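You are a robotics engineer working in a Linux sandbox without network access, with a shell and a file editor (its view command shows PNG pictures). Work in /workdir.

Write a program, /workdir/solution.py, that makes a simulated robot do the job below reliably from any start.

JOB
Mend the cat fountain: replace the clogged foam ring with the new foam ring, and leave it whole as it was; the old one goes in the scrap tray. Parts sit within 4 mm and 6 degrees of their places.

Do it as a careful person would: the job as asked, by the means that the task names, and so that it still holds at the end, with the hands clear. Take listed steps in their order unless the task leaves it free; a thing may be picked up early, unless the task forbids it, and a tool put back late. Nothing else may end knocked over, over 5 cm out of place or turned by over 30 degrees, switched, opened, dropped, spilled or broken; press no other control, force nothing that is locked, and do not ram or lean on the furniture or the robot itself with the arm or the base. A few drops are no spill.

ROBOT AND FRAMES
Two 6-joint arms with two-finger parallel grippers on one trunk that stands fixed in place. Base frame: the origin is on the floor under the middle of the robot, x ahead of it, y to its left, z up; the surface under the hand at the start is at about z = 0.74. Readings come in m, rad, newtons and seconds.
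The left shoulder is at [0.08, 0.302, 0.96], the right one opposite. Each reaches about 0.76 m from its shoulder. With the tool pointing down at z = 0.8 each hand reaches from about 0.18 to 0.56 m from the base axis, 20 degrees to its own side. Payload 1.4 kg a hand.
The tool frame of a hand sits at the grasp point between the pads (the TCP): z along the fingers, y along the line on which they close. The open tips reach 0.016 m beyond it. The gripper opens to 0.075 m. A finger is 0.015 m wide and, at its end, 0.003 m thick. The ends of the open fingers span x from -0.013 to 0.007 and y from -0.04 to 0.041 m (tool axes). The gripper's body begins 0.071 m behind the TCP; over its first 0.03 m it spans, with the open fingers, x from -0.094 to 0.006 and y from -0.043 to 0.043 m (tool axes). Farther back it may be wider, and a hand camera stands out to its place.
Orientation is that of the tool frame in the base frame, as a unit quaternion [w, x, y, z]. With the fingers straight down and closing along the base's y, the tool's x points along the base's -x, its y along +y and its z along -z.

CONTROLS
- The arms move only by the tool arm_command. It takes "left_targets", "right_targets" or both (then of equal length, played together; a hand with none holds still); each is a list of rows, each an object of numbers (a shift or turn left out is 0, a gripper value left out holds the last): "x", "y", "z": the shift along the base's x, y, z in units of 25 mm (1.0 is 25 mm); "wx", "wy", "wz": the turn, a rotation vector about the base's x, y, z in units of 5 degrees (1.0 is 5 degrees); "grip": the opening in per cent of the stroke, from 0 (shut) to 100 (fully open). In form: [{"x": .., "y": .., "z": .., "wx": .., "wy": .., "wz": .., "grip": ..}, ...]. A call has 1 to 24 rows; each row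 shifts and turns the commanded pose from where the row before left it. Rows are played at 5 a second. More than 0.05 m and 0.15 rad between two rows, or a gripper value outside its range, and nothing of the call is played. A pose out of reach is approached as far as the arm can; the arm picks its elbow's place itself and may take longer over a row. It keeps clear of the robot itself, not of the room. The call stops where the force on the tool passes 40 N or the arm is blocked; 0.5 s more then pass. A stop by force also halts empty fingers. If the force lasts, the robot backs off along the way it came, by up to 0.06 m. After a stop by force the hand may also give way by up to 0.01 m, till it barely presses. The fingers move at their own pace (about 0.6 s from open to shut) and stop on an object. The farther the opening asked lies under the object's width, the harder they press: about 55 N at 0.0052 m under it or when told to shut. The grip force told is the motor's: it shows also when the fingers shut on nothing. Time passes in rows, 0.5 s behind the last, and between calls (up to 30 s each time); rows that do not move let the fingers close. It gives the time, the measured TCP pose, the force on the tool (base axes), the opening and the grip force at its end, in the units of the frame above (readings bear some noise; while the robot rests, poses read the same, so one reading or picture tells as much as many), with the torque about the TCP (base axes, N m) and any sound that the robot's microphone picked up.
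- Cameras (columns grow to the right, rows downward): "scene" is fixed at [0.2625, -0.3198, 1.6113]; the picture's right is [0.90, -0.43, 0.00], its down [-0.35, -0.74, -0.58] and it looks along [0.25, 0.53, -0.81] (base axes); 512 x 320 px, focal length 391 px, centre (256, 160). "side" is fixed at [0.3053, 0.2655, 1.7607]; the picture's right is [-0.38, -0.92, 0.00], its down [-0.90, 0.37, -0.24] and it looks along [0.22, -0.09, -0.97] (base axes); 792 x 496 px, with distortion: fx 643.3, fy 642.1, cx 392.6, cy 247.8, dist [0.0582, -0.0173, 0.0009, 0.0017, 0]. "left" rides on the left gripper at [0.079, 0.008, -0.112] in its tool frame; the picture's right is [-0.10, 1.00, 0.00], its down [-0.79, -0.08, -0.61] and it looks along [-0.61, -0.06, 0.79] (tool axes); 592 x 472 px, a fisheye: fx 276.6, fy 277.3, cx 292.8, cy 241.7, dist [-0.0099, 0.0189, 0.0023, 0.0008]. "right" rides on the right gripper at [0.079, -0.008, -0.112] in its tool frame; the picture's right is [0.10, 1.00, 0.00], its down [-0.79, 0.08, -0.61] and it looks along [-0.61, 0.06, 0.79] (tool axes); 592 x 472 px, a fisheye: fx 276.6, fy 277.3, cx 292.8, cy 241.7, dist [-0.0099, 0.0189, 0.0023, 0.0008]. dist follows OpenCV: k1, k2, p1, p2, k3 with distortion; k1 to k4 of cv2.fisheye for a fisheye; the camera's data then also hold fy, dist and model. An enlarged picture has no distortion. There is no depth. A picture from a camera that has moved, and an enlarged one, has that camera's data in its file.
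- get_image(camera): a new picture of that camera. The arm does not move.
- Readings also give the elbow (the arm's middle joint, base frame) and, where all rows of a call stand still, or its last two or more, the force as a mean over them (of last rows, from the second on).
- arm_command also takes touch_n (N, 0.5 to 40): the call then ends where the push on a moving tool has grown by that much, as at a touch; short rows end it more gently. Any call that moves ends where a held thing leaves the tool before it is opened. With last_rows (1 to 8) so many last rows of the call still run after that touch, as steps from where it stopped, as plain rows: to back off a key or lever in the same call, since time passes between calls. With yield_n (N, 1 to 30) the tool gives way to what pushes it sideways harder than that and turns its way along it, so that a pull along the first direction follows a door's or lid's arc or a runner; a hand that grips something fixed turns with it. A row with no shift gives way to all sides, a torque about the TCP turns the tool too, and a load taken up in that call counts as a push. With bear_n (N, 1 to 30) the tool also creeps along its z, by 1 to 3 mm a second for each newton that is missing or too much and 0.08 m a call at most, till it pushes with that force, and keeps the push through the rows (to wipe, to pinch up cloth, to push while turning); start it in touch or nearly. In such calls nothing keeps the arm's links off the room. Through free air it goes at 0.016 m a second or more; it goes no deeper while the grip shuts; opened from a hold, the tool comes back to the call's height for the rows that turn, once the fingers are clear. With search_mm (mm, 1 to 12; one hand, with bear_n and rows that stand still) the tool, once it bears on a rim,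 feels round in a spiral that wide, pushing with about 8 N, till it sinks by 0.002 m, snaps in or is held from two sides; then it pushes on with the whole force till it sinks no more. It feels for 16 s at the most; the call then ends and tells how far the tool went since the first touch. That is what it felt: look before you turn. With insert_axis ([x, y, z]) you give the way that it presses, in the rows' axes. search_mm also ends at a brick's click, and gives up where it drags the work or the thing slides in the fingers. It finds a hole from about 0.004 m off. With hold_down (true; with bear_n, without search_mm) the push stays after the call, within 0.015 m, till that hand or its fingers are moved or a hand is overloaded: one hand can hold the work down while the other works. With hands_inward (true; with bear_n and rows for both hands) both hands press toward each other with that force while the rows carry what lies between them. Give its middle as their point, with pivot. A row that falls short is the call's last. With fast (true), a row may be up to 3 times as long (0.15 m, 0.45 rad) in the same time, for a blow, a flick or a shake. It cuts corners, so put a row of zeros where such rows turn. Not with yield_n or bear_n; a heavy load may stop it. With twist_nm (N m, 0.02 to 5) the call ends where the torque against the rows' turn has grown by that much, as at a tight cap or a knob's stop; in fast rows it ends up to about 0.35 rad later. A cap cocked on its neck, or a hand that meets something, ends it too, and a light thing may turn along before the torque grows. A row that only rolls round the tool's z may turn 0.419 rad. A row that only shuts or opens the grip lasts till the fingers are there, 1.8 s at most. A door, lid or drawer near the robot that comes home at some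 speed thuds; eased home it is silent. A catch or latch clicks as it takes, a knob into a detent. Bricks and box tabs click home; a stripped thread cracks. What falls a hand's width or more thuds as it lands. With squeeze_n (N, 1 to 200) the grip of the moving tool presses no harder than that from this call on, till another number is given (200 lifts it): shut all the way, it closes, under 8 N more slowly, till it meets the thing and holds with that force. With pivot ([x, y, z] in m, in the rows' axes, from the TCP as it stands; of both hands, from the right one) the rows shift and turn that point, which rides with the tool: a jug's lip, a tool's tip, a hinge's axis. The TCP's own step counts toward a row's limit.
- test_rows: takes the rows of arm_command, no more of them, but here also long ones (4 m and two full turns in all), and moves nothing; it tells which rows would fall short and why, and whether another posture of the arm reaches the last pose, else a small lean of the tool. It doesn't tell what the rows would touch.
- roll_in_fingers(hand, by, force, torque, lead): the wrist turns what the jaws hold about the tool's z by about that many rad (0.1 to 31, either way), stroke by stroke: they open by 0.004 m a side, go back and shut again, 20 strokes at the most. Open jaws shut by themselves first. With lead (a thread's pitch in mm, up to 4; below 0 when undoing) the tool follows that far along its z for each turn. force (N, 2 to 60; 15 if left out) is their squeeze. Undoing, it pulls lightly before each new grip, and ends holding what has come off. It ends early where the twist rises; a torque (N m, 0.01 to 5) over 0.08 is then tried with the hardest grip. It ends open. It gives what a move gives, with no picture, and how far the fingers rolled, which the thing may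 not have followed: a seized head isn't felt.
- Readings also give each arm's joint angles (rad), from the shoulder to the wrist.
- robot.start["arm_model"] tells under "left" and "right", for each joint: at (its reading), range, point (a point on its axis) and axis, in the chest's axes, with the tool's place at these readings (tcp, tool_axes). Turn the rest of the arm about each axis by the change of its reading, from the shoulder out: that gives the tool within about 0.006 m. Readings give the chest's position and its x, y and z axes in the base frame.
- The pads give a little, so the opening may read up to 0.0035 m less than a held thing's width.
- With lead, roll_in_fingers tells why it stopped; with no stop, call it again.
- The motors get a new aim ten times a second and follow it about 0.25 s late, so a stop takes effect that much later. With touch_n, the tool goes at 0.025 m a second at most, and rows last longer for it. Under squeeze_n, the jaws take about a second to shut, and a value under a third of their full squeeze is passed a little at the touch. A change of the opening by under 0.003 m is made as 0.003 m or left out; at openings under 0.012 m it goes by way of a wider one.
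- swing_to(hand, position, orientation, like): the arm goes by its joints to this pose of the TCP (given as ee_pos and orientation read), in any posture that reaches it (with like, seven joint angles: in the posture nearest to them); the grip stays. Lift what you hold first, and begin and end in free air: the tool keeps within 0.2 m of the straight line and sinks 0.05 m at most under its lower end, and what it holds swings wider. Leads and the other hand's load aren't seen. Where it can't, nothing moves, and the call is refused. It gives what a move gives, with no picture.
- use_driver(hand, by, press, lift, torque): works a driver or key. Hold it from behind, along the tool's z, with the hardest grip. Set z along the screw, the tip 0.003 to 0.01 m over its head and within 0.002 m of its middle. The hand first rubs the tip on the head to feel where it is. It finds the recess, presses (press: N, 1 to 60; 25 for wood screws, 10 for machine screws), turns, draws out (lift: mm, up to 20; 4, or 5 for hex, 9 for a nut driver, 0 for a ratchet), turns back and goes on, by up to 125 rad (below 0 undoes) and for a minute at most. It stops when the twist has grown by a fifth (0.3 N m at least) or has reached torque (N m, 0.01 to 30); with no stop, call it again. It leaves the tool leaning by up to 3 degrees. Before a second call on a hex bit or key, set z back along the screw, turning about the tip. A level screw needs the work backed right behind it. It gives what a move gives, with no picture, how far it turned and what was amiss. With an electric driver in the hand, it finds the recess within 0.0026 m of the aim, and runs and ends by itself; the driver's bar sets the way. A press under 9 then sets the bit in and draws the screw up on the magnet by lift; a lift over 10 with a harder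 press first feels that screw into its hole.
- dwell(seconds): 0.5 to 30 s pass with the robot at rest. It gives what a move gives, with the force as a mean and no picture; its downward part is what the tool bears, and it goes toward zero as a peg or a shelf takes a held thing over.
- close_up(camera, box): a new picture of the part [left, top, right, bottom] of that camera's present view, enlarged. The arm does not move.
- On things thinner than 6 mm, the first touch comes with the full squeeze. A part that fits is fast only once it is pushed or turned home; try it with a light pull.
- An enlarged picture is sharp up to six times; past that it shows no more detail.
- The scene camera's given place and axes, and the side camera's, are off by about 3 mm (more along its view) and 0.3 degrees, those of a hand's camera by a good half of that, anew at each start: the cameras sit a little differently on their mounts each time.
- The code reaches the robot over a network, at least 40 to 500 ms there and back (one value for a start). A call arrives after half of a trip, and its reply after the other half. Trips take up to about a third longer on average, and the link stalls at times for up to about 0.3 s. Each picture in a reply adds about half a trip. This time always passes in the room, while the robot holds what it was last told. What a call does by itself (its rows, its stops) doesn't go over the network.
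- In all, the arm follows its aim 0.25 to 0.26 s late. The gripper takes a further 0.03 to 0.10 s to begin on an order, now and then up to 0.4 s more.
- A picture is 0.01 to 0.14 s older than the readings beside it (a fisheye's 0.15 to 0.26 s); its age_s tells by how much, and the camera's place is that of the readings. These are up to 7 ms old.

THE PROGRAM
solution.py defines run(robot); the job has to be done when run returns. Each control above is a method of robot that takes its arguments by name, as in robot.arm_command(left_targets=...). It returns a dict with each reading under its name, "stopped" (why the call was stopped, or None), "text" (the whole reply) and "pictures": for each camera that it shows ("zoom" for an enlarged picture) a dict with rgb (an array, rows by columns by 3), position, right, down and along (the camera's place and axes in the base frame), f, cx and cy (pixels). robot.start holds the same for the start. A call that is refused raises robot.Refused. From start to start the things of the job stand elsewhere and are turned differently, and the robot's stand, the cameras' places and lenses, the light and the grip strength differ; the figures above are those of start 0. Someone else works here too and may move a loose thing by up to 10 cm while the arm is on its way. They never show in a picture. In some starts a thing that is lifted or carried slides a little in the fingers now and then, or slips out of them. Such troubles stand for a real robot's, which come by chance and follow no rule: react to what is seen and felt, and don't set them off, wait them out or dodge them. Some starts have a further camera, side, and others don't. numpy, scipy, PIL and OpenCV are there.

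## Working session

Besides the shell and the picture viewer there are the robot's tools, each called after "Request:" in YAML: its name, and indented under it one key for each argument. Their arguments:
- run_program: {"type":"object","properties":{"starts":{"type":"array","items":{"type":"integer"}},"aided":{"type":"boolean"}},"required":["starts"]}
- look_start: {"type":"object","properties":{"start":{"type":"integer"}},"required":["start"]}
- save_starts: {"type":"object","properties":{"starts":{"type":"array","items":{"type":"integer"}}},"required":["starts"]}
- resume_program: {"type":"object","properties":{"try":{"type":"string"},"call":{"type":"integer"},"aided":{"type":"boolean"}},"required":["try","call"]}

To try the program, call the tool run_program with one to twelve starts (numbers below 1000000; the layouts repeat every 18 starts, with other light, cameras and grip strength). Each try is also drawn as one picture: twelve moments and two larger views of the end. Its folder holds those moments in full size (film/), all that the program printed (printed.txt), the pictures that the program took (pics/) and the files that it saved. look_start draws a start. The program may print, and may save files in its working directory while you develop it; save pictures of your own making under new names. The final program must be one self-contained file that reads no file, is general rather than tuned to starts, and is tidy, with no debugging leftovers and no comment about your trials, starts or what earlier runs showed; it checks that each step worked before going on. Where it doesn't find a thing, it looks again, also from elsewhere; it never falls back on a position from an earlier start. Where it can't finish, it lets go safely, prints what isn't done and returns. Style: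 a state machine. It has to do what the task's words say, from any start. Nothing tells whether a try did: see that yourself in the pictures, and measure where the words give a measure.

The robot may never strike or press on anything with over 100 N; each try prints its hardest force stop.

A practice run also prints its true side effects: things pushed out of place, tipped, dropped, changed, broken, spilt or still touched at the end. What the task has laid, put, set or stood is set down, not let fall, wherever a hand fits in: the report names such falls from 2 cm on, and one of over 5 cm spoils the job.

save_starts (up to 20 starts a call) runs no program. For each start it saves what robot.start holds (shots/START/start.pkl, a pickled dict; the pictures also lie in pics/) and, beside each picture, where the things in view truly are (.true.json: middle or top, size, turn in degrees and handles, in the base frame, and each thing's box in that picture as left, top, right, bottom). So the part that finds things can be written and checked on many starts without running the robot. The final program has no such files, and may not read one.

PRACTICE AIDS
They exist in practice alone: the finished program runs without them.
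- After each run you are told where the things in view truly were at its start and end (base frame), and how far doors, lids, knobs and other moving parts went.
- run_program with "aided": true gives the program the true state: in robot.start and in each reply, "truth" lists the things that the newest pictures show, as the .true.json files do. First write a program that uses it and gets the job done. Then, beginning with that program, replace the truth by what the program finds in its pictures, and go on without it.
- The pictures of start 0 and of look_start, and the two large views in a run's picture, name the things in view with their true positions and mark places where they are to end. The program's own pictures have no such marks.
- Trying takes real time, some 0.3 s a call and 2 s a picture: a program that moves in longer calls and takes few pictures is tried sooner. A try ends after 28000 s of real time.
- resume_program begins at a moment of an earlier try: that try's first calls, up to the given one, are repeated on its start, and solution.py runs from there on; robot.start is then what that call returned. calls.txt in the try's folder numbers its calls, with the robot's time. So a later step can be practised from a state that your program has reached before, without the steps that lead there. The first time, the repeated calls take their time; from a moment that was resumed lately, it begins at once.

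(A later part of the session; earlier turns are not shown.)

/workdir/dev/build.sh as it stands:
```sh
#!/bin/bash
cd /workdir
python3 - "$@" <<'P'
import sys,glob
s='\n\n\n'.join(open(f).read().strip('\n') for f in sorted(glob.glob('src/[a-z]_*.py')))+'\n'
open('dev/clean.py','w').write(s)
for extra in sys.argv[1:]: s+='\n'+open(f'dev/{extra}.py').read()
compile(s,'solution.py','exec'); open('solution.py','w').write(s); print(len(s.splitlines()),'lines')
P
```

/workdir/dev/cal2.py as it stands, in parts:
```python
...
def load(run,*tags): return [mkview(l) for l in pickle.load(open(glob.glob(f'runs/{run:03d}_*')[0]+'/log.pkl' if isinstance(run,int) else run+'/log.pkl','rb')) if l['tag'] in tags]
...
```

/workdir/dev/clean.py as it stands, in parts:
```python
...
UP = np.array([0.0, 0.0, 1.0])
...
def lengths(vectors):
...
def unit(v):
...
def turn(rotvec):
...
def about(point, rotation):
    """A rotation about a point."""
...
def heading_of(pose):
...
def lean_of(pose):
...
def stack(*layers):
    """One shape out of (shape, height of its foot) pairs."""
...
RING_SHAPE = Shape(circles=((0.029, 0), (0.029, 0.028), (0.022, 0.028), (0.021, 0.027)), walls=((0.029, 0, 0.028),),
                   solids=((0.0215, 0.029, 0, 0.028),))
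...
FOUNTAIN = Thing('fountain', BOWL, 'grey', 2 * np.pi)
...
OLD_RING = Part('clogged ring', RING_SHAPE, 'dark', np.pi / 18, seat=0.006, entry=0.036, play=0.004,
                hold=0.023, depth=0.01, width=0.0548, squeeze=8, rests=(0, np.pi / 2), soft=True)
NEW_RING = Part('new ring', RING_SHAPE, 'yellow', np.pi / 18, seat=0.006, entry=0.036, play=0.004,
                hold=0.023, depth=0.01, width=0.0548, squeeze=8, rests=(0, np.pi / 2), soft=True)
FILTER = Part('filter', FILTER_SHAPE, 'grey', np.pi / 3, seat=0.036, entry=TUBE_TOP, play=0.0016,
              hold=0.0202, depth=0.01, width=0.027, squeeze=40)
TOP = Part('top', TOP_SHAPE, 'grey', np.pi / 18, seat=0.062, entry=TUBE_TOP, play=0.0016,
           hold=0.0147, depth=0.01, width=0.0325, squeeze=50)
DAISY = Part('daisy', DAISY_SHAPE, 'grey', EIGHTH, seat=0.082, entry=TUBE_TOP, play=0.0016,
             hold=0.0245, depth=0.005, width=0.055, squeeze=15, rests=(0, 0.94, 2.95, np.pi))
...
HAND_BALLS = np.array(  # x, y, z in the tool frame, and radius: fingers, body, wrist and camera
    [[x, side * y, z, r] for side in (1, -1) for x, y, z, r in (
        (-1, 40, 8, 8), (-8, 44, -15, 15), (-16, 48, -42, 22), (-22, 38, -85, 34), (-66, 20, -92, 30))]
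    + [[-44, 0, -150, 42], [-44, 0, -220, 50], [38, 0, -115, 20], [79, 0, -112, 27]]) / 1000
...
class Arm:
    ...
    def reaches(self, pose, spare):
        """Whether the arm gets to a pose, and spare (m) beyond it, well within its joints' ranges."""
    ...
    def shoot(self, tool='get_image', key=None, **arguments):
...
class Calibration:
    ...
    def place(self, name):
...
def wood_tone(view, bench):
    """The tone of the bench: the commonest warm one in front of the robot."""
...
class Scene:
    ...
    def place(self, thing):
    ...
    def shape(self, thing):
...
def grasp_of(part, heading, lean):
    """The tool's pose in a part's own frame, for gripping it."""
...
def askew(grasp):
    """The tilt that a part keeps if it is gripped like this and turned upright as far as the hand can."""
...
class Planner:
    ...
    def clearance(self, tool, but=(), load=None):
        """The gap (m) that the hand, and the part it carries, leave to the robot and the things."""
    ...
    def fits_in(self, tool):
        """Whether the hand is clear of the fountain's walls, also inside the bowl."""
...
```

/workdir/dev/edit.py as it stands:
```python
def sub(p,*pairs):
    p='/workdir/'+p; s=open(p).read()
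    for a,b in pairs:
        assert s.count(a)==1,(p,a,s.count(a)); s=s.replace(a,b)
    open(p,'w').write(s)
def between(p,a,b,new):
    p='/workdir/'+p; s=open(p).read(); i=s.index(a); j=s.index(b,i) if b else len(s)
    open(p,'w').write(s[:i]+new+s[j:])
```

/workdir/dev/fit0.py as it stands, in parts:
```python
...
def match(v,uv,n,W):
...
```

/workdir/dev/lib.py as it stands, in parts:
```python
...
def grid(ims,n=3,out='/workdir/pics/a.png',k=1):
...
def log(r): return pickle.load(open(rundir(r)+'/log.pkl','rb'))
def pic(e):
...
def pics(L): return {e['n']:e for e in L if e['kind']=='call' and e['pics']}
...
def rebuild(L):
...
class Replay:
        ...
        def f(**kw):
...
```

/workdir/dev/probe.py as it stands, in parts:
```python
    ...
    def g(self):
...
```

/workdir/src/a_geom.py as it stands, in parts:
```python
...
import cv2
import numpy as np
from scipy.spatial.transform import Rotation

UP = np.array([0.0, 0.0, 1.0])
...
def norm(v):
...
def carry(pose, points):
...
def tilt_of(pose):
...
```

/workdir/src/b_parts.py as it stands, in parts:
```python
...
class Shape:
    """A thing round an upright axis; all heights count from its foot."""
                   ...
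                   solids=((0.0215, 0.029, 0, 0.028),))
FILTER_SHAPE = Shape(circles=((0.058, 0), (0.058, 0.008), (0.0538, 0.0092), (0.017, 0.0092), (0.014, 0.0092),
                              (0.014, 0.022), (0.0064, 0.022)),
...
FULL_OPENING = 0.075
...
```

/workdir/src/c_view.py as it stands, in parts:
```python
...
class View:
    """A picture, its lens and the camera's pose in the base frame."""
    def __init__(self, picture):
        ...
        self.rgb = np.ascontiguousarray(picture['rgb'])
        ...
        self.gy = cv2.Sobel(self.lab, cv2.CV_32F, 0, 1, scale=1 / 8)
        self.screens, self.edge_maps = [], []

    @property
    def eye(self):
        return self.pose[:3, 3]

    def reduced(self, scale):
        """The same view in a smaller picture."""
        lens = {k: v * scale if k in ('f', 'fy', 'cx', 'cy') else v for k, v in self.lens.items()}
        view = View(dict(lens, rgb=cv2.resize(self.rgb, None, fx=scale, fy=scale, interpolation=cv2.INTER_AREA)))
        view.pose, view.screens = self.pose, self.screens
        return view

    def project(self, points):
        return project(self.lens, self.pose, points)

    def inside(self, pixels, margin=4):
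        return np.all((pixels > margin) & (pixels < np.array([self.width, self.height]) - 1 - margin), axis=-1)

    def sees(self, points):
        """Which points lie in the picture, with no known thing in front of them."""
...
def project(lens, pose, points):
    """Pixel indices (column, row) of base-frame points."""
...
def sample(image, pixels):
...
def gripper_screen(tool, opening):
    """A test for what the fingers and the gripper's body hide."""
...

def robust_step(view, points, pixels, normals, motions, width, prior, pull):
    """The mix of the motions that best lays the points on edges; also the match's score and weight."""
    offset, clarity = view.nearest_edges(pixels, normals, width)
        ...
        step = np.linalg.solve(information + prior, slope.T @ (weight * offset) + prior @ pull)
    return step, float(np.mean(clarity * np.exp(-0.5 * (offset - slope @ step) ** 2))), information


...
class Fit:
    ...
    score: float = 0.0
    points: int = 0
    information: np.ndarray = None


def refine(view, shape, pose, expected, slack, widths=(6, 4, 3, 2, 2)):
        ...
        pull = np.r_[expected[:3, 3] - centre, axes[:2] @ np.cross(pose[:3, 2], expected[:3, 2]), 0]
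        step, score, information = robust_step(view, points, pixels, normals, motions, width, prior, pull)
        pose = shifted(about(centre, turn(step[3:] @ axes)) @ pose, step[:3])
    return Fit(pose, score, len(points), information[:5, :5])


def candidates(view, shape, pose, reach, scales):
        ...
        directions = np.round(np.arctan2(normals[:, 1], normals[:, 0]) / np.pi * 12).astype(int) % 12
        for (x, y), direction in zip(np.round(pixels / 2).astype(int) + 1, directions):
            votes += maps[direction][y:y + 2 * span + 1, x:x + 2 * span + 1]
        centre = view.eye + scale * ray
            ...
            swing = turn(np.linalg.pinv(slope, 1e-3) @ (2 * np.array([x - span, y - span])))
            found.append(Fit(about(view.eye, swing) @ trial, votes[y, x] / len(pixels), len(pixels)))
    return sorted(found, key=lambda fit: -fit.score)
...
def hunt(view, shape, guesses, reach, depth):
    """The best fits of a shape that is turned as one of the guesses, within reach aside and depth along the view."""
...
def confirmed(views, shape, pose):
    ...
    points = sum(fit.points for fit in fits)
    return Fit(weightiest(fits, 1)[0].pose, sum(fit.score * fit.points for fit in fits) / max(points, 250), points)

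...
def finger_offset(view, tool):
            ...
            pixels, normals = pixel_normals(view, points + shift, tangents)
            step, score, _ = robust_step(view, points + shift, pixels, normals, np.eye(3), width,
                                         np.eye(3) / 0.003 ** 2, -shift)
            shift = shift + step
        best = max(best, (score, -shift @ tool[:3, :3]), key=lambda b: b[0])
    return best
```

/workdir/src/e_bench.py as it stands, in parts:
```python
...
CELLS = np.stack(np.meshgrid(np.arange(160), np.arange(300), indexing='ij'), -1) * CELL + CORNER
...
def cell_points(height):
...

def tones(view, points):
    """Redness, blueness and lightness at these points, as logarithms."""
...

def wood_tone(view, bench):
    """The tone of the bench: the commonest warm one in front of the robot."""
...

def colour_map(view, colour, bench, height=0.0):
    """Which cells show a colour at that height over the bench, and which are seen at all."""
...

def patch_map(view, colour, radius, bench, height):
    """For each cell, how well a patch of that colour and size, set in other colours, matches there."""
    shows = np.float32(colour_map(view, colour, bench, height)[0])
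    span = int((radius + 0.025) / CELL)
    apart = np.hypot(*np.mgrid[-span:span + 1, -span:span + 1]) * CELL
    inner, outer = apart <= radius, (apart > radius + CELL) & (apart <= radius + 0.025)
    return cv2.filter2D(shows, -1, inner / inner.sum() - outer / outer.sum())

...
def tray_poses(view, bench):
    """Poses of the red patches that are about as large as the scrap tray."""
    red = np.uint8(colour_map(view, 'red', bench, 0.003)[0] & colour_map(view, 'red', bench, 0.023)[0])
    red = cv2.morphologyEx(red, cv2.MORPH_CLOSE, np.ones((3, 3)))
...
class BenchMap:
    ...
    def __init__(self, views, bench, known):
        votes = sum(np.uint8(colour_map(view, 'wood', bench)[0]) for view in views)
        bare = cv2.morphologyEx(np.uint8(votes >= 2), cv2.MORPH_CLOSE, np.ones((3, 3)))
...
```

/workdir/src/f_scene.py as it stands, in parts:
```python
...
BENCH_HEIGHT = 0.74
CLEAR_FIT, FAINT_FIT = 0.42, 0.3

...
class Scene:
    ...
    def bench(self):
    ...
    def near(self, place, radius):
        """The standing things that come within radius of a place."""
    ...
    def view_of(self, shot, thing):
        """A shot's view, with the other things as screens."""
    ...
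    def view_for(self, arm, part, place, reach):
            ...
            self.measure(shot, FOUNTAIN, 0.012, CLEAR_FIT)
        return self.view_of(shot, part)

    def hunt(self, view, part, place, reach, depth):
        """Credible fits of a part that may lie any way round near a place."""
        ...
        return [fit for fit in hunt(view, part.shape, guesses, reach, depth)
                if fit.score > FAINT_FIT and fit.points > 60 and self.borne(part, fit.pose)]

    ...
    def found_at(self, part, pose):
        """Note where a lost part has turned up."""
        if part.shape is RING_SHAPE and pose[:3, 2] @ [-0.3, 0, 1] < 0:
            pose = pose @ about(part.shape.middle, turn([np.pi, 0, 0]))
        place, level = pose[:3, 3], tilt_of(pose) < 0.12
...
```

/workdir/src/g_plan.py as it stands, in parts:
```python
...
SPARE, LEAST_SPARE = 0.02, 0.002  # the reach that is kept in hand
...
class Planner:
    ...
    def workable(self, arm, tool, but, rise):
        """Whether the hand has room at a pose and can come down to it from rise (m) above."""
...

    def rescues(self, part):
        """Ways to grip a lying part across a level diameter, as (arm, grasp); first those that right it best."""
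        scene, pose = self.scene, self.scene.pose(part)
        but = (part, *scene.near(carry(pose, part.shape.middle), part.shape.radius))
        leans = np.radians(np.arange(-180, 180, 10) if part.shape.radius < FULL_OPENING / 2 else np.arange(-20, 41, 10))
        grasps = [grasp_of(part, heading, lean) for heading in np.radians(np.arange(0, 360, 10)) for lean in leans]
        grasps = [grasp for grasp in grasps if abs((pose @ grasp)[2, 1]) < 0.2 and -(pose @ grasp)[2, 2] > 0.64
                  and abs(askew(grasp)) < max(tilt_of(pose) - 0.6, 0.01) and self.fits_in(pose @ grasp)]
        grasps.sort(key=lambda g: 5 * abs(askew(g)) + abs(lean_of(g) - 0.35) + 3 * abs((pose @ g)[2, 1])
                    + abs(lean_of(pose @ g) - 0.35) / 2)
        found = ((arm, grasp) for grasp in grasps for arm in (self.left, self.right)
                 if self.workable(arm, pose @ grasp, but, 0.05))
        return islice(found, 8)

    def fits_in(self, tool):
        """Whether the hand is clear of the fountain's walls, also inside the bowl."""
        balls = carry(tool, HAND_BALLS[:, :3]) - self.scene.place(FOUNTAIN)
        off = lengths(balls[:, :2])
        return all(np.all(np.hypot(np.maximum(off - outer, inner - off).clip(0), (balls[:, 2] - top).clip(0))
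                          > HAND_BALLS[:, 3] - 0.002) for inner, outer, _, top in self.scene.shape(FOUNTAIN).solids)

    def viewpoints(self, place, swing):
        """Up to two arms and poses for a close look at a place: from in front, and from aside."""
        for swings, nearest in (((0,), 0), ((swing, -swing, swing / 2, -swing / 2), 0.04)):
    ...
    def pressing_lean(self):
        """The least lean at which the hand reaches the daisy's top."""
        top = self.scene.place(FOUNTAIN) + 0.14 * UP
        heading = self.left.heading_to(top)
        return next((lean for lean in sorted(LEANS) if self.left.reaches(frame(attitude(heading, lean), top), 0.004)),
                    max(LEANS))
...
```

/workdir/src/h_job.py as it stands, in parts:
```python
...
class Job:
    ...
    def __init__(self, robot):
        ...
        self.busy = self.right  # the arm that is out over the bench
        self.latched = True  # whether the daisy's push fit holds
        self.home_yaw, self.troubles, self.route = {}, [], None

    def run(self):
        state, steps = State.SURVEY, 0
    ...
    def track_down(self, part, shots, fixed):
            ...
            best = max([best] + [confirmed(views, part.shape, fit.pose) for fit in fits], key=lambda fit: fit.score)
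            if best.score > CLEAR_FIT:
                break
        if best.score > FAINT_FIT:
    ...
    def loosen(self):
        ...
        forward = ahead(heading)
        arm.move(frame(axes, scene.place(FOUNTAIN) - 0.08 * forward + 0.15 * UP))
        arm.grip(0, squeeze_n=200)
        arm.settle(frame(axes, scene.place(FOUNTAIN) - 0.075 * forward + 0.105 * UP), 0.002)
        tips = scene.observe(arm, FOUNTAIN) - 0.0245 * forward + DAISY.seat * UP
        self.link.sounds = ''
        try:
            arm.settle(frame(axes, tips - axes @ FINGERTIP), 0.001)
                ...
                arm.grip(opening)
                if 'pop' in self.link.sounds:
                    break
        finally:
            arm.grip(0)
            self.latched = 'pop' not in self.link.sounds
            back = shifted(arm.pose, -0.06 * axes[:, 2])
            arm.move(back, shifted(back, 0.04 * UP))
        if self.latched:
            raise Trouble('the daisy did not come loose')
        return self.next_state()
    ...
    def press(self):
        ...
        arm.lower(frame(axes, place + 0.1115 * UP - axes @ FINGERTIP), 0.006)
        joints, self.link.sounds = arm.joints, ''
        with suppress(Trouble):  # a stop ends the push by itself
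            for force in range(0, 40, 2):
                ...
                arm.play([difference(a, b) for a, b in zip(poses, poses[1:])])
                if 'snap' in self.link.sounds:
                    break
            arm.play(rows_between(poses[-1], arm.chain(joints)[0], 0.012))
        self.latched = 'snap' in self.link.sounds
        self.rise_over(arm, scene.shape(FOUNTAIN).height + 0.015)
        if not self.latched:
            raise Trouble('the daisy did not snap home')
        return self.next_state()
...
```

```bash
cd /workdir && cp -r src /tmp/src_026 && cat > /tmp/e.py <<'E'
exec(open('/workdir/dev/edit.py').read())
sub('src/a_geom.py',("import numpy as np\n","import numpy as np\nfrom scipy.spatial import cKDTree\n"))
sub('src/c_view.py',
('''def robust_step(view''','''def shares(pixels):
    """How much each outline point counts: edges that fall together in the picture count once."""
    return 1 / cKDTree(pixels).query_ball_point(pixels, 2.5, return_length=True)


def robust_step(view'''),
('''also the match's score and weight."""''','''also each point's match, and the mix's weight."""'''),
('''return step, float(np.mean(clarity * np.exp(-0.5 * (offset - slope @ step) ** 2))), information''',
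 '''return step, clarity * np.exp(-0.5 * (offset - slope @ step) ** 2), information'''),
('''        step, score, information = robust_step(view, points, pixels, normals, motions''','''        step, match, information = robust_step(view, points, pixels, normals, motions'''),
('''    return Fit(pose, score, len(points), information[:5, :5])''','''    share = shares(pixels)
    return Fit(pose, np.average(match, weights=share), share.sum(), information[:5, :5])'''),
("    points: int = 0","    points: float = 0.0"),
('''        for (x, y), direction in zip(np.round(pixels / 2).astype(int) + 1, directions):
            votes += maps[direction][y:y + 2 * span + 1, x:x + 2 * span + 1]''',
'''        share = shares(pixels)
        for (x, y), direction, weight in zip(np.round(pixels / 2).astype(int) + 1, directions, share.tolist()):
            votes += weight * maps[direction][y:y + 2 * span + 1, x:x + 2 * span + 1]'''),
("votes[y, x] / len(pixels), len(pixels)))","votes[y, x] / share.sum(), share.sum()))"),
("            step, score, _ = robust_step(view, points + shift","            step, match, _ = robust_step(view, points + shift"),
("best = max(best, (score, -shift","best = max(best, (match.mean(), -shift"))
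E
python3 /tmp/e.py; dev/build.sh probe
cat > dev/t13.py <<'E'
exec(open('/workdir/dev/lib.py').read())
# hunts replayed on logged close-ups, compared with the truth
import time
KEY={DAISY:'daisy',TOP:'fountain top',FILTER:'filter',OLD_RING:'clogged',NEW_RING:'new foam'}
def hunts(r,limit=99,skip=0):
    L=log(r); P=pics(L); st=None; k=0; fount=None
    for e in L:
        if e['kind']=='note' and e['text'].startswith(('DROP',)): part=[p for p in KEY if p.name in e['text']][0]
        if e['kind']=='fit' and 'hunt' in e:
            k+=1
            if k<=skip: continue
            if k>limit+skip: return
            v=View(pic(P[e['n']])); v.pose=e['cam']; v.screens=[gripper_screen(P[e['n']]['pose']['left'],P[e['n']]['r'].get('left_opening',.075))]
            t=time.time(); fits=hunt(v,part.shape,e['hunt'][0],e['reach'],e['hunt'][1]); f=fits[0]
            tr=[(x['centre'],x['tilt']) for x in P[e['n']]['r'].get('truth') or [] if KEY[part] in x['name'] and 'centre' in x]
            ok=lambda p: '*' if tr and norm(carry(p,part.shape.middle)-tr[0][0])<.03 else ' '
            print(e['n'],part.name,'old %.2f n%d%s'%(e['score'],e['points'],ok(e['pose'])),'new %.2f n%d%s'%(f.score,f.points,ok(f.pose)),'tilt %.0f'%np.degrees(tilt_of(f.pose)),tr[0][1] if tr else '',['%.2f%s'%(g.score,ok(g.pose)) for g in fits[1:4]],'%.1fs'%(time.time()-t))
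for a in sys.argv[1:]: hunts(*a.split(',')[:1],*map(int,a.split(',')[1:]))
E
python3 dev/t13.py 26:12,22 & python3 dev/t13.py 26:6,16 > /tmp/o2; wait; cat /tmp/o2
```

```text
1988 lines
68 daisy old 0.45 n245  new 0.40 n163  tilt 85 54 ['0.30 ', '0.21 ', '0.19 '] 4.3s
70 daisy old 0.19 n323  new 0.19 n177  tilt 46 54 ['0.18 ', '0.17 ', '0.14 '] 3.3s
72 daisy old 0.49 n97  new 0.22 n202  tilt 51 54 ['0.21 ', '0.20 ', '0.19 '] 3.7s
74 daisy old 0.42 n301  new 0.34 n243  tilt 49 54 ['0.35 ', '0.27 ', '0.28 '] 4.2s
76 daisy old 0.15 n235  new 0.16 n176  tilt 50 54 ['0.14 ', '0.14 ', '0.13 '] 2.6s
78 daisy old 0.44 n83  new 0.64 n94* tilt 56 54 ['0.40 ', '0.41 ', '0.33 '] 9.2s
80 daisy old 0.58 n133* new 0.60 n107* tilt 54 54 ['0.48 ', '0.39*', '0.40 '] 8.8s
158 top old 0.59 n600* new 0.59 n568* tilt 2 0 ['0.59*'] 0.4s
160 top old 0.61 n594* new 0.54 n566* tilt 1 0 ['0.46*'] 0.4s
247 clogged ring old 0.64 n394  new 0.37 n175  tilt 92 90 ['0.36 ', '0.36 ', '0.36 '] 1.7s
249 clogged ring old 0.20 n366  new 0.18 n325  tilt 92 90 ['0.18 ', '0.18 ', '0.15 '] 1.7s
253 clogged ring old 0.64 n341  new 0.44 n141  tilt 95 90 ['0.44 ', '0.43 ', '0.43 '] 2.5s
255 clogged ring old 0.53 n278  new 0.37 n169  tilt 65 90 ['0.37 ', '0.25 ', '0.21 '] 2.4s
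257 clogged ring old 0.30 n117  new 0.27 n124  tilt 52 90 ['0.26 ', '0.20 ', '0.16 '] 2.0s
259 clogged ring old 0.46 n348  new 0.19 n409  tilt 87 90 ['0.19 ', '0.19 ', '0.19 '] 2.4s
261 clogged ring old 0.27 n464  new 0.18 n239  tilt 76 90 ['0.16 ', '0.16 ', '0.15 '] 2.3s
263 clogged ring old 0.66 n142  new 0.53 n61  tilt 46 90 ['0.48 ', '0.43 ', '0.34 '] 4.8s
265 clogged ring old 0.71 n176  new 0.35 n131  tilt 104 90 ['0.35 ', '0.29 ', '0.27 '] 5.6s
281 clogged ring old 0.48 n179  new 0.42 n79  tilt 57 90 ['0.42 ', '0.33 ', '0.34 '] 5.3s
283 clogged ring old 0.71 n146* new 0.41 n112  tilt 66 90 ['0.51*', '0.37 ', '0.37 '] 5.2s
296 clogged ring old 0.45 n202  new 0.43 n78  tilt 56 90 ['0.37 ', '0.37 ', '0.37 '] 5.4s
298 clogged ring old 0.69 n191  new 0.30 n161  tilt 20 90 ['0.32*', '0.32*', '0.27*'] 5.6s
68 daisy old 0.64 n96  new 0.22 n192  tilt 58 54 ['0.21 ', '0.22 ', '0.22 '] 4.6s
70 daisy old 0.39 n145  new 0.27 n183  tilt 137 54 ['0.25 ', '0.25 ', '0.23 '] 4.6s
72 daisy old 0.47 n203  new 0.40 n134  tilt 58 54 ['0.33 ', '0.26 ', '0.26 '] 2.7s
74 daisy old 0.53 n339  new 0.49 n184  tilt 56 54 ['0.47 ', '0.27 ', '0.24 '] 2.7s
76 daisy old 0.48 n200  new 0.42 n133  tilt 58 54 ['0.33 ', '0.30 ', '0.30 '] 2.5s
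78 daisy old 0.52 n101  new 0.30 n183  tilt 106 54 ['0.29 ', '0.24 ', '0.23 '] 3.6s
80 daisy old 0.59 n102  new 0.30 n156  tilt 102 54 ['0.30 ', '0.23 ', '0.21 '] 4.4s
94 daisy old 0.88 n62  new 0.25 n189  tilt 52 54 ['0.26 ', '0.27 ', '0.25 '] 4.2s
96 daisy old 0.35 n337  new 0.35 n206  tilt 55 54 ['0.25 ', '0.24 ', '0.24 '] 4.0s
98 daisy old 0.48 n93  new 0.25 n146  tilt 124 54 ['0.23 ', '0.22 ', '0.20 '] 3.6s
100 daisy old 0.42 n330  new 0.27 n241  tilt 102 54 ['0.28 ', '0.22 ', '0.21 '] 4.2s
102 daisy old 0.51 n253  new 0.48 n159  tilt 58 54 ['0.35 ', '0.22 ', '0.18 '] 3.1s
104 daisy old 0.39 n313  new 0.27 n205  tilt 58 54 ['0.24 ', '0.22 ', '0.22 '] 3.0s
106 daisy old 0.40 n75  new 0.41 n68  tilt 48 54 ['0.39 ', '0.33*', '0.32 '] 8.5s
108 daisy old 0.65 n98* new 0.66 n98* tilt 54 54 ['0.66*', '0.66*', '0.44*'] 8.5s
191 top old 0.69 n592* new 0.70 n567* tilt 0 0 ['0.52*'] 0.4s
```

```bash
cd /workdir && cat > /tmp/s.py <<'E'
exec(open('/workdir/dev/lib.py').read())
ims=[]
for r,ns in (('26:12',(78,265,253)),('26:6',(108,364,283)),('26:9',(236,591,111))):
    L=log(r); st=L[-1]['start']; wood=wood_tone(View(st['pictures']['left']),.74); print(wood, wood_tone(View(pic(pics(L)[4])),.74) if 4 in pics(L) else '')
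    for n in ns:
        p=pic(pics(L)[n]); rgb=np.log(cv2.GaussianBlur(p['rgb'].astype(np.float32),(0,0),1.5)+4)
        red,blue,light=rgb[...,0]-rgb[...,1]-wood[0],rgb[...,2]-rgb[...,1]-wood[1],rgb[...,1]-wood[2]
        is_wood = (np.hypot(red / 0.1, blue / 0.17) < 1) & (light > -0.7) & (light < 0.5)
        m=np.zeros_like(p['rgb']); m[~is_wood & (red < 0) & (red > -0.45) & (blue > 0.1)]=(255,255,255)
        m[(light < -0.35) & (abs(red) < 0.25) & (blue < 0.25)]=(255,0,0); m[(blue < -0.35) & (red < 0.25)]=(0,255,255)
        ims+=[p['rgb'][:,:,::-1],m]
grid(ims,6,k=.42)
E
python3 /tmp/s.py
```

```text
[ 0.2093 -0.3023  5.0742] 
[ 0.143  -0.2294  5.1783] 
[ 0.0893 -0.1305  4.8687] 
```

View /workdir/pics/a.png

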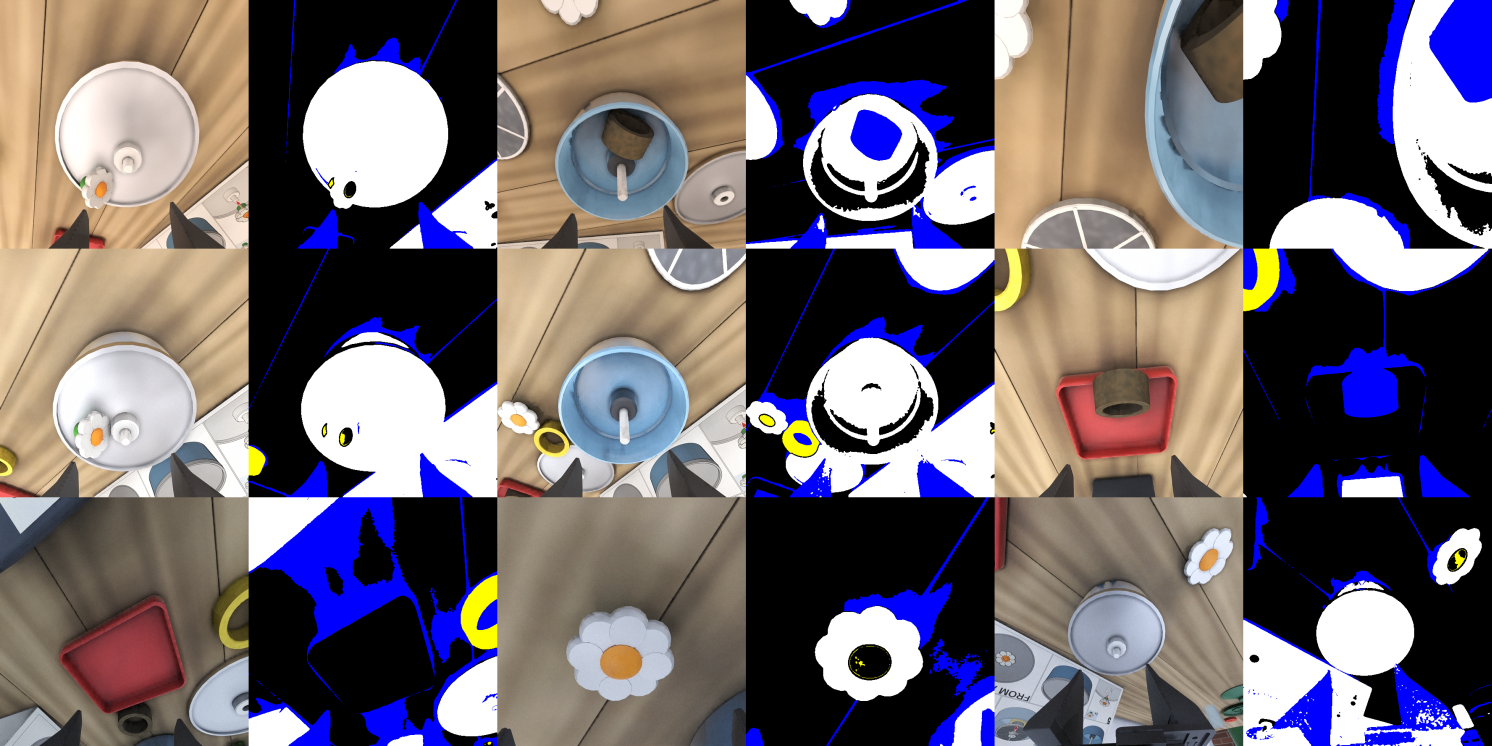

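```bash
cd /workdir && cat > /tmp/e.py <<'E'
exec(open('/workdir/dev/edit.py').read())
sub('src/c_view.py',
('''        self.screens, self.edge_maps = [], []
''','''        self.screens, self.edge_maps, self.mask = [], [], np.ones(self.rgb.shape[:2], np.float32)
'''),
('''        view.pose, view.screens = self.pose, self.screens
        return view
''','''        view.pose, view.screens = self.pose, self.screens
        return view.only(cv2.resize(self.mask, (view.width, view.height), interpolation=cv2.INTER_AREA))

    def only(self, mask):
        """The same view without the edges that lie outside a mask."""
        view = copy(self)
        view.gx, view.gy, view.mask, view.edge_maps = self.gx * mask[..., None], self.gy * mask[..., None], mask, []
        return view
'''))
between('src/e_bench.py','def tones(view','def wood_tone','''def tones(view, points=None):
    """Redness, blueness and lightness as logarithms, at these points or in the whole picture."""
    rgb = np.log(cv2.GaussianBlur(view.rgb.astype(np.float32), (0, 0), 1.0) + 4)
    if points is not None:
        rgb = sample(rgb, view.project(points).reshape(-1, 1, 2) if len(points) < 30000
                     else view.project(points).reshape(CELLS.shape)).reshape(-1, 3)
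    return np.stack([rgb[..., 0] - rgb[..., 1], rgb[..., 2] - rgb[..., 1], rgb[..., 1]], -1)


''')
between('src/e_bench.py','def colour_map(view','def patch_map','''def shows(tone, colour):
    """Which tones, counted from that of the bench, belong to a colour."""
    red, blue, light = np.moveaxis(tone, -1, 0)
    is_wood = (np.hypot(red / 0.1, blue / 0.17) < 1) & (light > -0.7) & (light < 0.5)
    return {'wood': is_wood,
            'grey': ~is_wood & (red < 0) & (red > -0.45) & (blue > 0.1),
            'dark': (light < -0.45) & (abs(red) < 0.25) & (blue < 0.25),
            'yellow': (blue < -0.35) & (red < 0.25),
            'red': red > 0.45}[colour]


def colour_map(view, colour, bench, height=0.0):
    """Which cells are seen to show a colour at that height over the bench."""
    points, wood = cell_points(bench + height), wood_tone(view, bench)
    if wood is None:
        return np.zeros(CELLS.shape[:2], bool)
    steep = unit(view.eye - points)[:, 2] > 0.3
    return (shows(tones(view, points) - wood, colour) & view.sees(points) & steep).reshape(CELLS.shape[:2])


def coloured_only(view, colour, wood):
    """A view with only those edges that touch a patch of this colour."""
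    if wood is None:
        return view
    patches = cv2.morphologyEx(np.float32(shows(tones(view) - wood, colour)), cv2.MORPH_OPEN, np.ones((7, 7)))
    return view.only(cv2.GaussianBlur(cv2.dilate(patches, np.ones((13, 13))), (0, 0), 1.5))


''')
sub('src/e_bench.py',
("    shows = np.float32(colour_map(view, colour, bench, height)[0])\n","    coloured = np.float32(colour_map(view, colour, bench, height))\n"),
("cv2.filter2D(shows,","cv2.filter2D(coloured,"),
("colour_map(view, 'red', bench, 0.003)[0] & colour_map(view, 'red', bench, 0.023)[0]","colour_map(view, 'red', bench, 0.003) & colour_map(view, 'red', bench, 0.023)"),
("colour_map(view, 'wood', bench)[0]","colour_map(view, 'wood', bench)"))
sub('src/f_scene.py',
('''        return self.view_of(shot, part)

    def hunt''','''        return coloured_only(self.view_of(shot, part), part.colour, wood_tone(arm.shoot().view, self.bench))

    def hunt'''))
sub('dev/t13.py',("            t=time.time(); fits","            v=coloured_only(v,part.colour,wood_tone(View(L[-1]['start']['pictures']['left']),.74)); t=time.time(); fits"))
E
python3 /tmp/e.py; dev/build.sh probe; python3 dev/t13.py 26:12,24,9 & python3 dev/t13.py 26:6,12,17 > /tmp/o2;  python3 dev/t13.py 26:9,16 >> /tmp/o2; wait; cat /tmp/o2
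```

```text
2006 lines
247 clogged ring old 0.64 n394  new 0.29 n155  tilt 92 90 ['0.28 ', '0.28 ', '0.25 '] 1.6s
249 clogged ring old 0.20 n366  new 0.16 n287  tilt 90 90 ['0.14 ', '0.14 ', '0.13 '] 1.3s
253 clogged ring old 0.64 n341  new 0.16 n206  tilt 64 90 ['0.13 ', '0.12 ', '0.11 '] 1.9s
255 clogged ring old 0.53 n278  new 0.17 n137  tilt 83 90 ['0.17 ', '0.16 ', '0.16 '] 1.9s
257 clogged ring old 0.30 n117  new 0.15 n94  tilt 73 90 ['0.14 ', '0.14 ', '0.13 '] 1.9s
259 clogged ring old 0.46 n348  new 0.09 n161  tilt 95 90 ['0.09 ', '0.08 ', '0.07 '] 2.1s
261 clogged ring old 0.27 n464  new 0.15 n223  tilt 44 90 ['0.14 ', '0.12 ', '0.12 '] 2.3s
263 clogged ring old 0.66 n142  new 0.31 n144* tilt 85 90 ['0.31*', '0.32*', '0.28 '] 8.8s
265 clogged ring old 0.71 n176  new 0.32 n66* tilt 72 90 ['0.27 ', '0.27 ', '0.24 '] 7.0s
281 clogged ring old 0.48 n179  new 0.41 n90  tilt 87 90 ['0.34 ', '0.30*', '0.30*'] 8.0s
283 clogged ring old 0.71 n146* new 0.74 n58* tilt 90 90 ['0.74*', '0.74*', '0.67*'] 7.7s
296 clogged ring old 0.45 n202  new 0.50 n86* tilt 92 90 ['0.50*', '0.37 ', '0.35 '] 8.2s
298 clogged ring old 0.69 n191  new 0.40 n173* tilt 86 90 ['0.40*', '0.32*', '0.32*'] 5.7s
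300 clogged ring old 0.27 n298  new 0.20 n159  tilt 86 90 ['0.20 ', '0.17 ', '0.17 '] 2.2s
304 clogged ring old 0.63 n395  new 0.32 n164  tilt 92 90 ['0.32 ', '0.31 ', '0.29 '] 1.5s
306 clogged ring old 0.22 n317  new 0.26 n113  tilt 81 90 ['0.23 ', '0.21 ', '0.20 '] 1.5s
310 clogged ring old 0.36 n156  new 0.25 n147  tilt 76 90 ['0.25 ', '0.20 ', '0.19 '] 1.9s
312 clogged ring old 0.47 n389  new 0.22 n116  tilt 79 90 ['0.21 ', '0.21 ', '0.18 '] 1.9s
314 clogged ring old 0.20 n382  new 0.08 n138  tilt 92 90 ['0.08 ', '0.08 ', '0.08 '] 2.6s
330 clogged ring old 0.61 n111  new 0.53 n86* tilt 92 90 ['0.53*', '0.31*', '0.31*'] 8.2s
332 clogged ring old 0.64 n114  new 0.70 n57* tilt 90 90 ['0.70*', '0.65*', '0.64*'] 7.6s
345 clogged ring old 0.43 n193  new 0.33 n83  tilt 73 90 ['0.30*', '0.29 ', '0.29 '] 8.1s
347 clogged ring old 0.72 n174  new 0.34 n116* tilt 96 90 ['0.34*', '0.33*', '0.27 '] 6.9s
349 clogged ring old 0.52 n361  new 0.15 n207  tilt 62 90 ['0.14 ', '0.14 ', '0.13 '] 2.8s
280 clogged ring old 0.43 n172* new 0.39 n130* tilt 27 42 ['0.38*', '0.36*', '0.35*'] 2.4s
283 clogged ring old 0.71 n219* new 0.72 n182* tilt 42 42 ['0.72*', '0.37*', '0.48*'] 2.2s
362 new ring old 0.48 n169  new 0.10 n67  tilt 73 10 ['0.09 ', '0.10 ', '0.09 '] 13.4s
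364 new ring old 0.52 n160  new 0.33 n136  tilt 23 10 ['0.32 ', '0.31 ', '0.29 '] 15.6s
380 new ring old 0.50 n152  new 0.11 n195  tilt 47 10 ['0.11 ', '0.07 ', '0.08 '] 16.0s
382 new ring old 0.47 n139  new 0.00 n81  tilt 70 10 ['0.00 ', '0.00 ', '0.00 '] 16.3s
398 new ring old 0.46 n153  new 0.12 n168  tilt 41 10 ['0.09 ', '0.07 ', '0.10 '] 16.0s
400 new ring old 0.45 n152  new 0.31 n155  tilt 14 10 ['0.32 ', '0.26 ', '0.27 '] 14.3s
416 new ring old 0.50 n166  new 0.15 n167  tilt 22 10 ['0.14 ', '0.12 ', '0.10 '] 16.4s
418 new ring old 0.61 n82  new 0.00 n83  tilt 63 10 ['0.00 ', '0.00 ', '0.00 '] 15.7s
434 new ring old 0.50 n169  new 0.10 n68  tilt 73 10 ['0.10 ', '0.11 ', '0.10 '] 15.8s
436 new ring old 0.44 n101  new 0.33 n136  tilt 10 10 ['0.31 ', '0.28 ', '0.26 '] 14.6s
109 top old 0.68 n271  new 0.59 n375* tilt 0 0 ['0.53*', '0.53*', '0.49*'] 3.1s
111 top old 0.69 n405* new 0.56 n381* tilt 1 0 ['0.52*', '0.42*', '0.41*'] 2.9s
234 clogged ring old 0.55 n113  new 0.36 n64  tilt 62 180 ['0.27 ', '0.27 ', '0.25 '] 2.8s
236 clogged ring old 0.60 n185  new 0.41 n67  tilt 50 180 ['0.40 ', '0.38 ', '0.37 '] 3.0s
258 clogged ring old 0.51 n121  new 0.38 n69  tilt 55 180 ['0.30 ', '0.27 ', '0.27 '] 2.7s
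260 clogged ring old 0.57 n161  new 0.27 n151  tilt 16 180 ['0.25 ', '0.25 ', '0.25 '] 3.0s
263 clogged ring old 0.67 n437* new 0.61 n399* tilt 1 180 ['0.61*', '0.61*', '0.61*'] 2.3s
265 clogged ring old 0.69 n443* new 0.65 n402* tilt 1 180 ['0.65*', '0.38*', '0.30*'] 2.2s
300 new ring old 0.76 n398* new 0.75 n380* tilt 1 0 ['0.75*', '0.22*', '0.21*'] 1.4s
302 new ring old 0.76 n448* new 0.77 n407* tilt 1 0 ['0.77*', '0.28*', '0.28*'] 1.4s
399 new ring old 0.82 n469  new 0.00 n248  tilt 8 0 ['0.00 '] 0.3s
401 new ring old 0.81 n518  new 0.00 n254  tilt 8 0 ['0.00 '] 0.3s
435 filter old 0.82 n469* new 0.82 n449* tilt 0 0 ['0.82*'] 0.3s
437 filter old 0.82 n519* new 0.82 n500* tilt 0 0 ['0.82*'] 0.3s
589 daisy old 0.62 n172* new 0.62 n172* tilt 0 0 ['0.61*', '0.41*', '0.36*'] 2.5s
591 daisy old 0.53 n247* new 0.58 n246* tilt 1 0 ['0.57*', '0.35*', '0.30*'] 2.9s
```

```bash
cd /workdir && cat > /tmp/s.py <<'E'
exec(open('/workdir/dev/lib.py').read())
L=log('26:12'); j=rebuild(L); sc=j.scene; pl=j.planner
f=[e for e in L if e['kind']=='fit' and 'hunt' in e and e['n']==283][0]
sc.stack=[]; sc.standing+=[DAISY,TOP,FILTER]
print([ (t.name,sc.place(t).round(3)) for t in sc.standing])
pose=f['pose']
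for flip in (0,1):
    if flip: pose=pose@about(RING_SHAPE.middle,turn([np.pi,0,0]))
    sc.lying={OLD_RING:pose}; part=OLD_RING; print('axis',pose[:3,2])
    leans=np.radians(np.arange(-180,180,10))
    G=[grasp_of(part,h,l) for h in np.radians(np.arange(0,360,10)) for l in leans]
    G=[g for g in G if abs((pose@g)[2,1])<.2 and -(pose@g)[2,2]>.64]; print(len(G))
    G=[g for g in G if abs(askew(g))<max(tilt_of(pose)-.6,.01)]; print(len(G))
    G2=[g for g in G if pl.fits_in(pose@g)]; print('fit',len(G2),[(round(np.degrees(lean_of(g))),round(np.degrees(lean_of(pose@g))),round(np.degrees(heading_of(pose@g)))) for g in G2])
    print([round(pl.clearance(pose@g,(part,FOUNTAIN)),3) for g in G2],[j.left.reaches(pose@g,.02) for g in G2])
    for g in G[:0]:
        balls=carry(pose@g,HAND_BALLS[:,:3])-sc.place(FOUNTAIN); off=lengths(balls[:,:2])
        gaps=np.array([np.hypot(np.maximum(off-o,i-off).clip(0),(balls[:,2]-t).clip(0))-HAND_BALLS[:,3] for i,o,_,t in sc.shape(FOUNTAIN).solids])
        print(round(np.degrees(lean_of(g))),gaps.min().round(4),np.unravel_index(gaps.argmin(),gaps.shape))
E
python3 /tmp/s.py
```

```text
[('fountain', array([0.456, 0.208, 0.743])), ('scrap tray', array([ 0.675, -0.018,  0.743])), ('new ring', array([ 0.384, -0.013,  0.743])), ('daisy', array([0.345, 0.085, 0.743])), ('top', array([0.419, 0.407, 0.743])), ('filter', array([0.506, 0.025, 0.743]))]
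axis [ 0.9812  0.1932 -0.0013]
40
20
fit 13 [(60, -30, 11), (70, -20, 11), (80, -10, 11), (90, 0, 11), (100, 10, 11), (60, -30, 11), (80, -10, 11), (90, 0, 11), (-80, 10, -169), (-70, 20, -169), (-60, 30, -169), (-50, 40, -169), (-60, 30, -169)]
[np.float64(0.048), np.float64(0.054), np.float64(0.058), np.float64(0.061), np.float64(0.063), np.float64(0.047), np.float64(0.057), np.float64(0.06), np.float64(0.063), np.float64(0.062), np.float64(0.061), np.float64(0.049), np.float64(0.06)] [False, True, True, True, True, False, True, True, False, False, False, False, False]
axis [-0.9812 -0.1932  0.0013]
40
24
fit 0 []
[] []
```

```bash
cd /workdir && cat > /tmp/e.py <<'E'
exec(open('/workdir/dev/edit.py').read())
sub('src/f_scene.py',
("pose[:3, 2] @ [-0.3, 0, 1] < 0:\n            pose = pose @ about(part.shape.middle, turn([np.pi, 0, 0]))","pose[:3, 2] @ [0.3, 0, 1] < 0:\n            pose = pose @ RING_OVER"),
("fit.points > 60","fit.points > 45"))
sub('src/b_parts.py',("FILTER_SHAPE = Shape(","RING_OVER = about(RING_SHAPE.middle, turn([np.pi, 0, 0]))  # after this turn a ring looks the same\nFILTER_SHAPE = Shape("))
sub('src/c_view.py',("max(points, 250)","max(points, 180)"))
between('src/g_plan.py','    def rescues(','    def fits_in','''    def rescues(self, part):
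        """Ways to grip a lying part, as (arm, grasp); a ring counts as lying whichever way up offers some."""
        found = self.cross_grasps(part)
        if not found and part.shape is RING_SHAPE:
            self.scene.lying[part] = self.scene.lying[part] @ RING_OVER
            found = self.cross_grasps(part)
        return iter(found)

    def cross_grasps(self, part):
        """Ways to grip a lying part across a level diameter; first those that right it best."""
        scene, pose = self.scene, self.scene.pose(part)
        but = (part, *scene.near(carry(pose, part.shape.middle), part.shape.radius))
        leans = np.radians(np.arange(-180, 180, 10) if part.shape.radius < FULL_OPENING / 2 else np.arange(-20, 41, 10))
        grasps = [grasp_of(part, heading, lean) for heading in np.radians(np.arange(0, 360, 10)) for lean in leans]
        grasps = [grasp for grasp in grasps if abs((pose @ grasp)[2, 1]) < 0.2 and -(pose @ grasp)[2, 2] > 0.64
                  and abs(askew(grasp)) < max(tilt_of(pose) - 0.6, 0.01) and self.fits_in(pose @ grasp)]
        grasps.sort(key=lambda g: 5 * abs(askew(g)) + abs(lean_of(g) - 0.35) + 3 * abs((pose @ g)[2, 1])
                    + abs(lean_of(pose @ g) - 0.35) / 2)
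        found = ((arm, grasp) for grasp in grasps for arm in (self.left, self.right)
                 if self.workable(arm, pose @ grasp, but, 0.05))
        return list(islice(found, 8))

''')
sub('src/g_plan.py',("+ 0.14 * UP\n","+ 0.15 * UP\n"),("top), 0.004)),","top), SPARE)),"))
sub('src/h_job.py',
("        self.latched = True  # whether the daisy's push fit holds\n",""),
('''    def run(self):''','''    @property
    def latched(self):
        """Whether the daisy's push fit holds: it pops as it lets go, and snaps as it goes home."""
        return self.link.sounds.rfind('snap') >= self.link.sounds.rfind('pop')

    def run(self):'''),
("        self.link.sounds = ''\n        try:","        try:"),
("                if 'pop' in self.link.sounds:\n","                if not self.latched:\n"),
("            self.latched = 'pop' not in self.link.sounds\n",""),
('''        joints, self.link.sounds = arm.joints, ''
''','''        joints = arm.joints
'''),
("                if 'snap' in self.link.sounds:\n","                if self.latched:\n"),
("        self.latched = 'snap' in self.link.sounds\n",""),
("            if best.score > CLEAR_FIT:\n","            if best.score > SURE_FIT:\n"))
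sub('src/f_scene.py',("CLEAR_FIT, FAINT_FIT = 0.42, 0.3","SURE_FIT, CLEAR_FIT, FAINT_FIT = 0.52, 0.42, 0.3"))
E
python3 /tmp/e.py; dev/build.sh probe
cat > /tmp/s.py <<'E'
exec(open('/workdir/dev/lib.py').read())
import os
for d in sorted(glob.glob('runs/02[256]*_start*')):
    L=pickle.load(open(d+'/log.pkl','rb')); st=''; out=[]; prev=0
    for e in L:
        if e['kind']=='note' and e['text'].startswith('STATE'): 
            st=e['text'][6:]
            if st=='fit new ring': out.append([])
        if e['kind']=='call' and st=='fit new ring' and 'left_opening' in e['r'] and e['r']['left_opening']<.07: out[-1].append((e['r']['left_opening'],e['r']['left_gripper_force']))
    print(d[5:],[(np.median(o,0).round(4).tolist(),len(o)) for o in out[:2] if o])
E
python3 /tmp/s.py | cut -c1-200
```

```text
2016 lines
022_start11 [([0.0562, 0.7], 17)]
022_start12 []
022_start13 []
022_start14 [([0.056, 0.8], 11)]
022_start15 [([0.0562, 0.4], 11)]
022_start3 [([0.0563, 1.05], 14)]
022_start8 [([0.0558, 0.7], 12)]
022_start9 [([0.0561, 0.7], 11)]
025_start10 [([0.0558, 0.8], 12)]
025_start12 [([0.0565, 0.1], 1), ([0.0565, 0.0], 1)]
025_start13 [([0.0561, 0.8], 12)]
025_start16 [([0.0557, 0.8], 11)]
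025_start17 [([0.0556, 1.15], 12)]
025_start3 [([0.056, 0.6], 13)]
026_start12 []
026_start6 [([0.0328, 21.55], 2)]
026_start9 [([0.0335, 20.95], 2), ([0.0544, 0.7], 25)]
```

```bash
cd /workdir
dev/build.sh probe drop
```

```text
2036 lines
```

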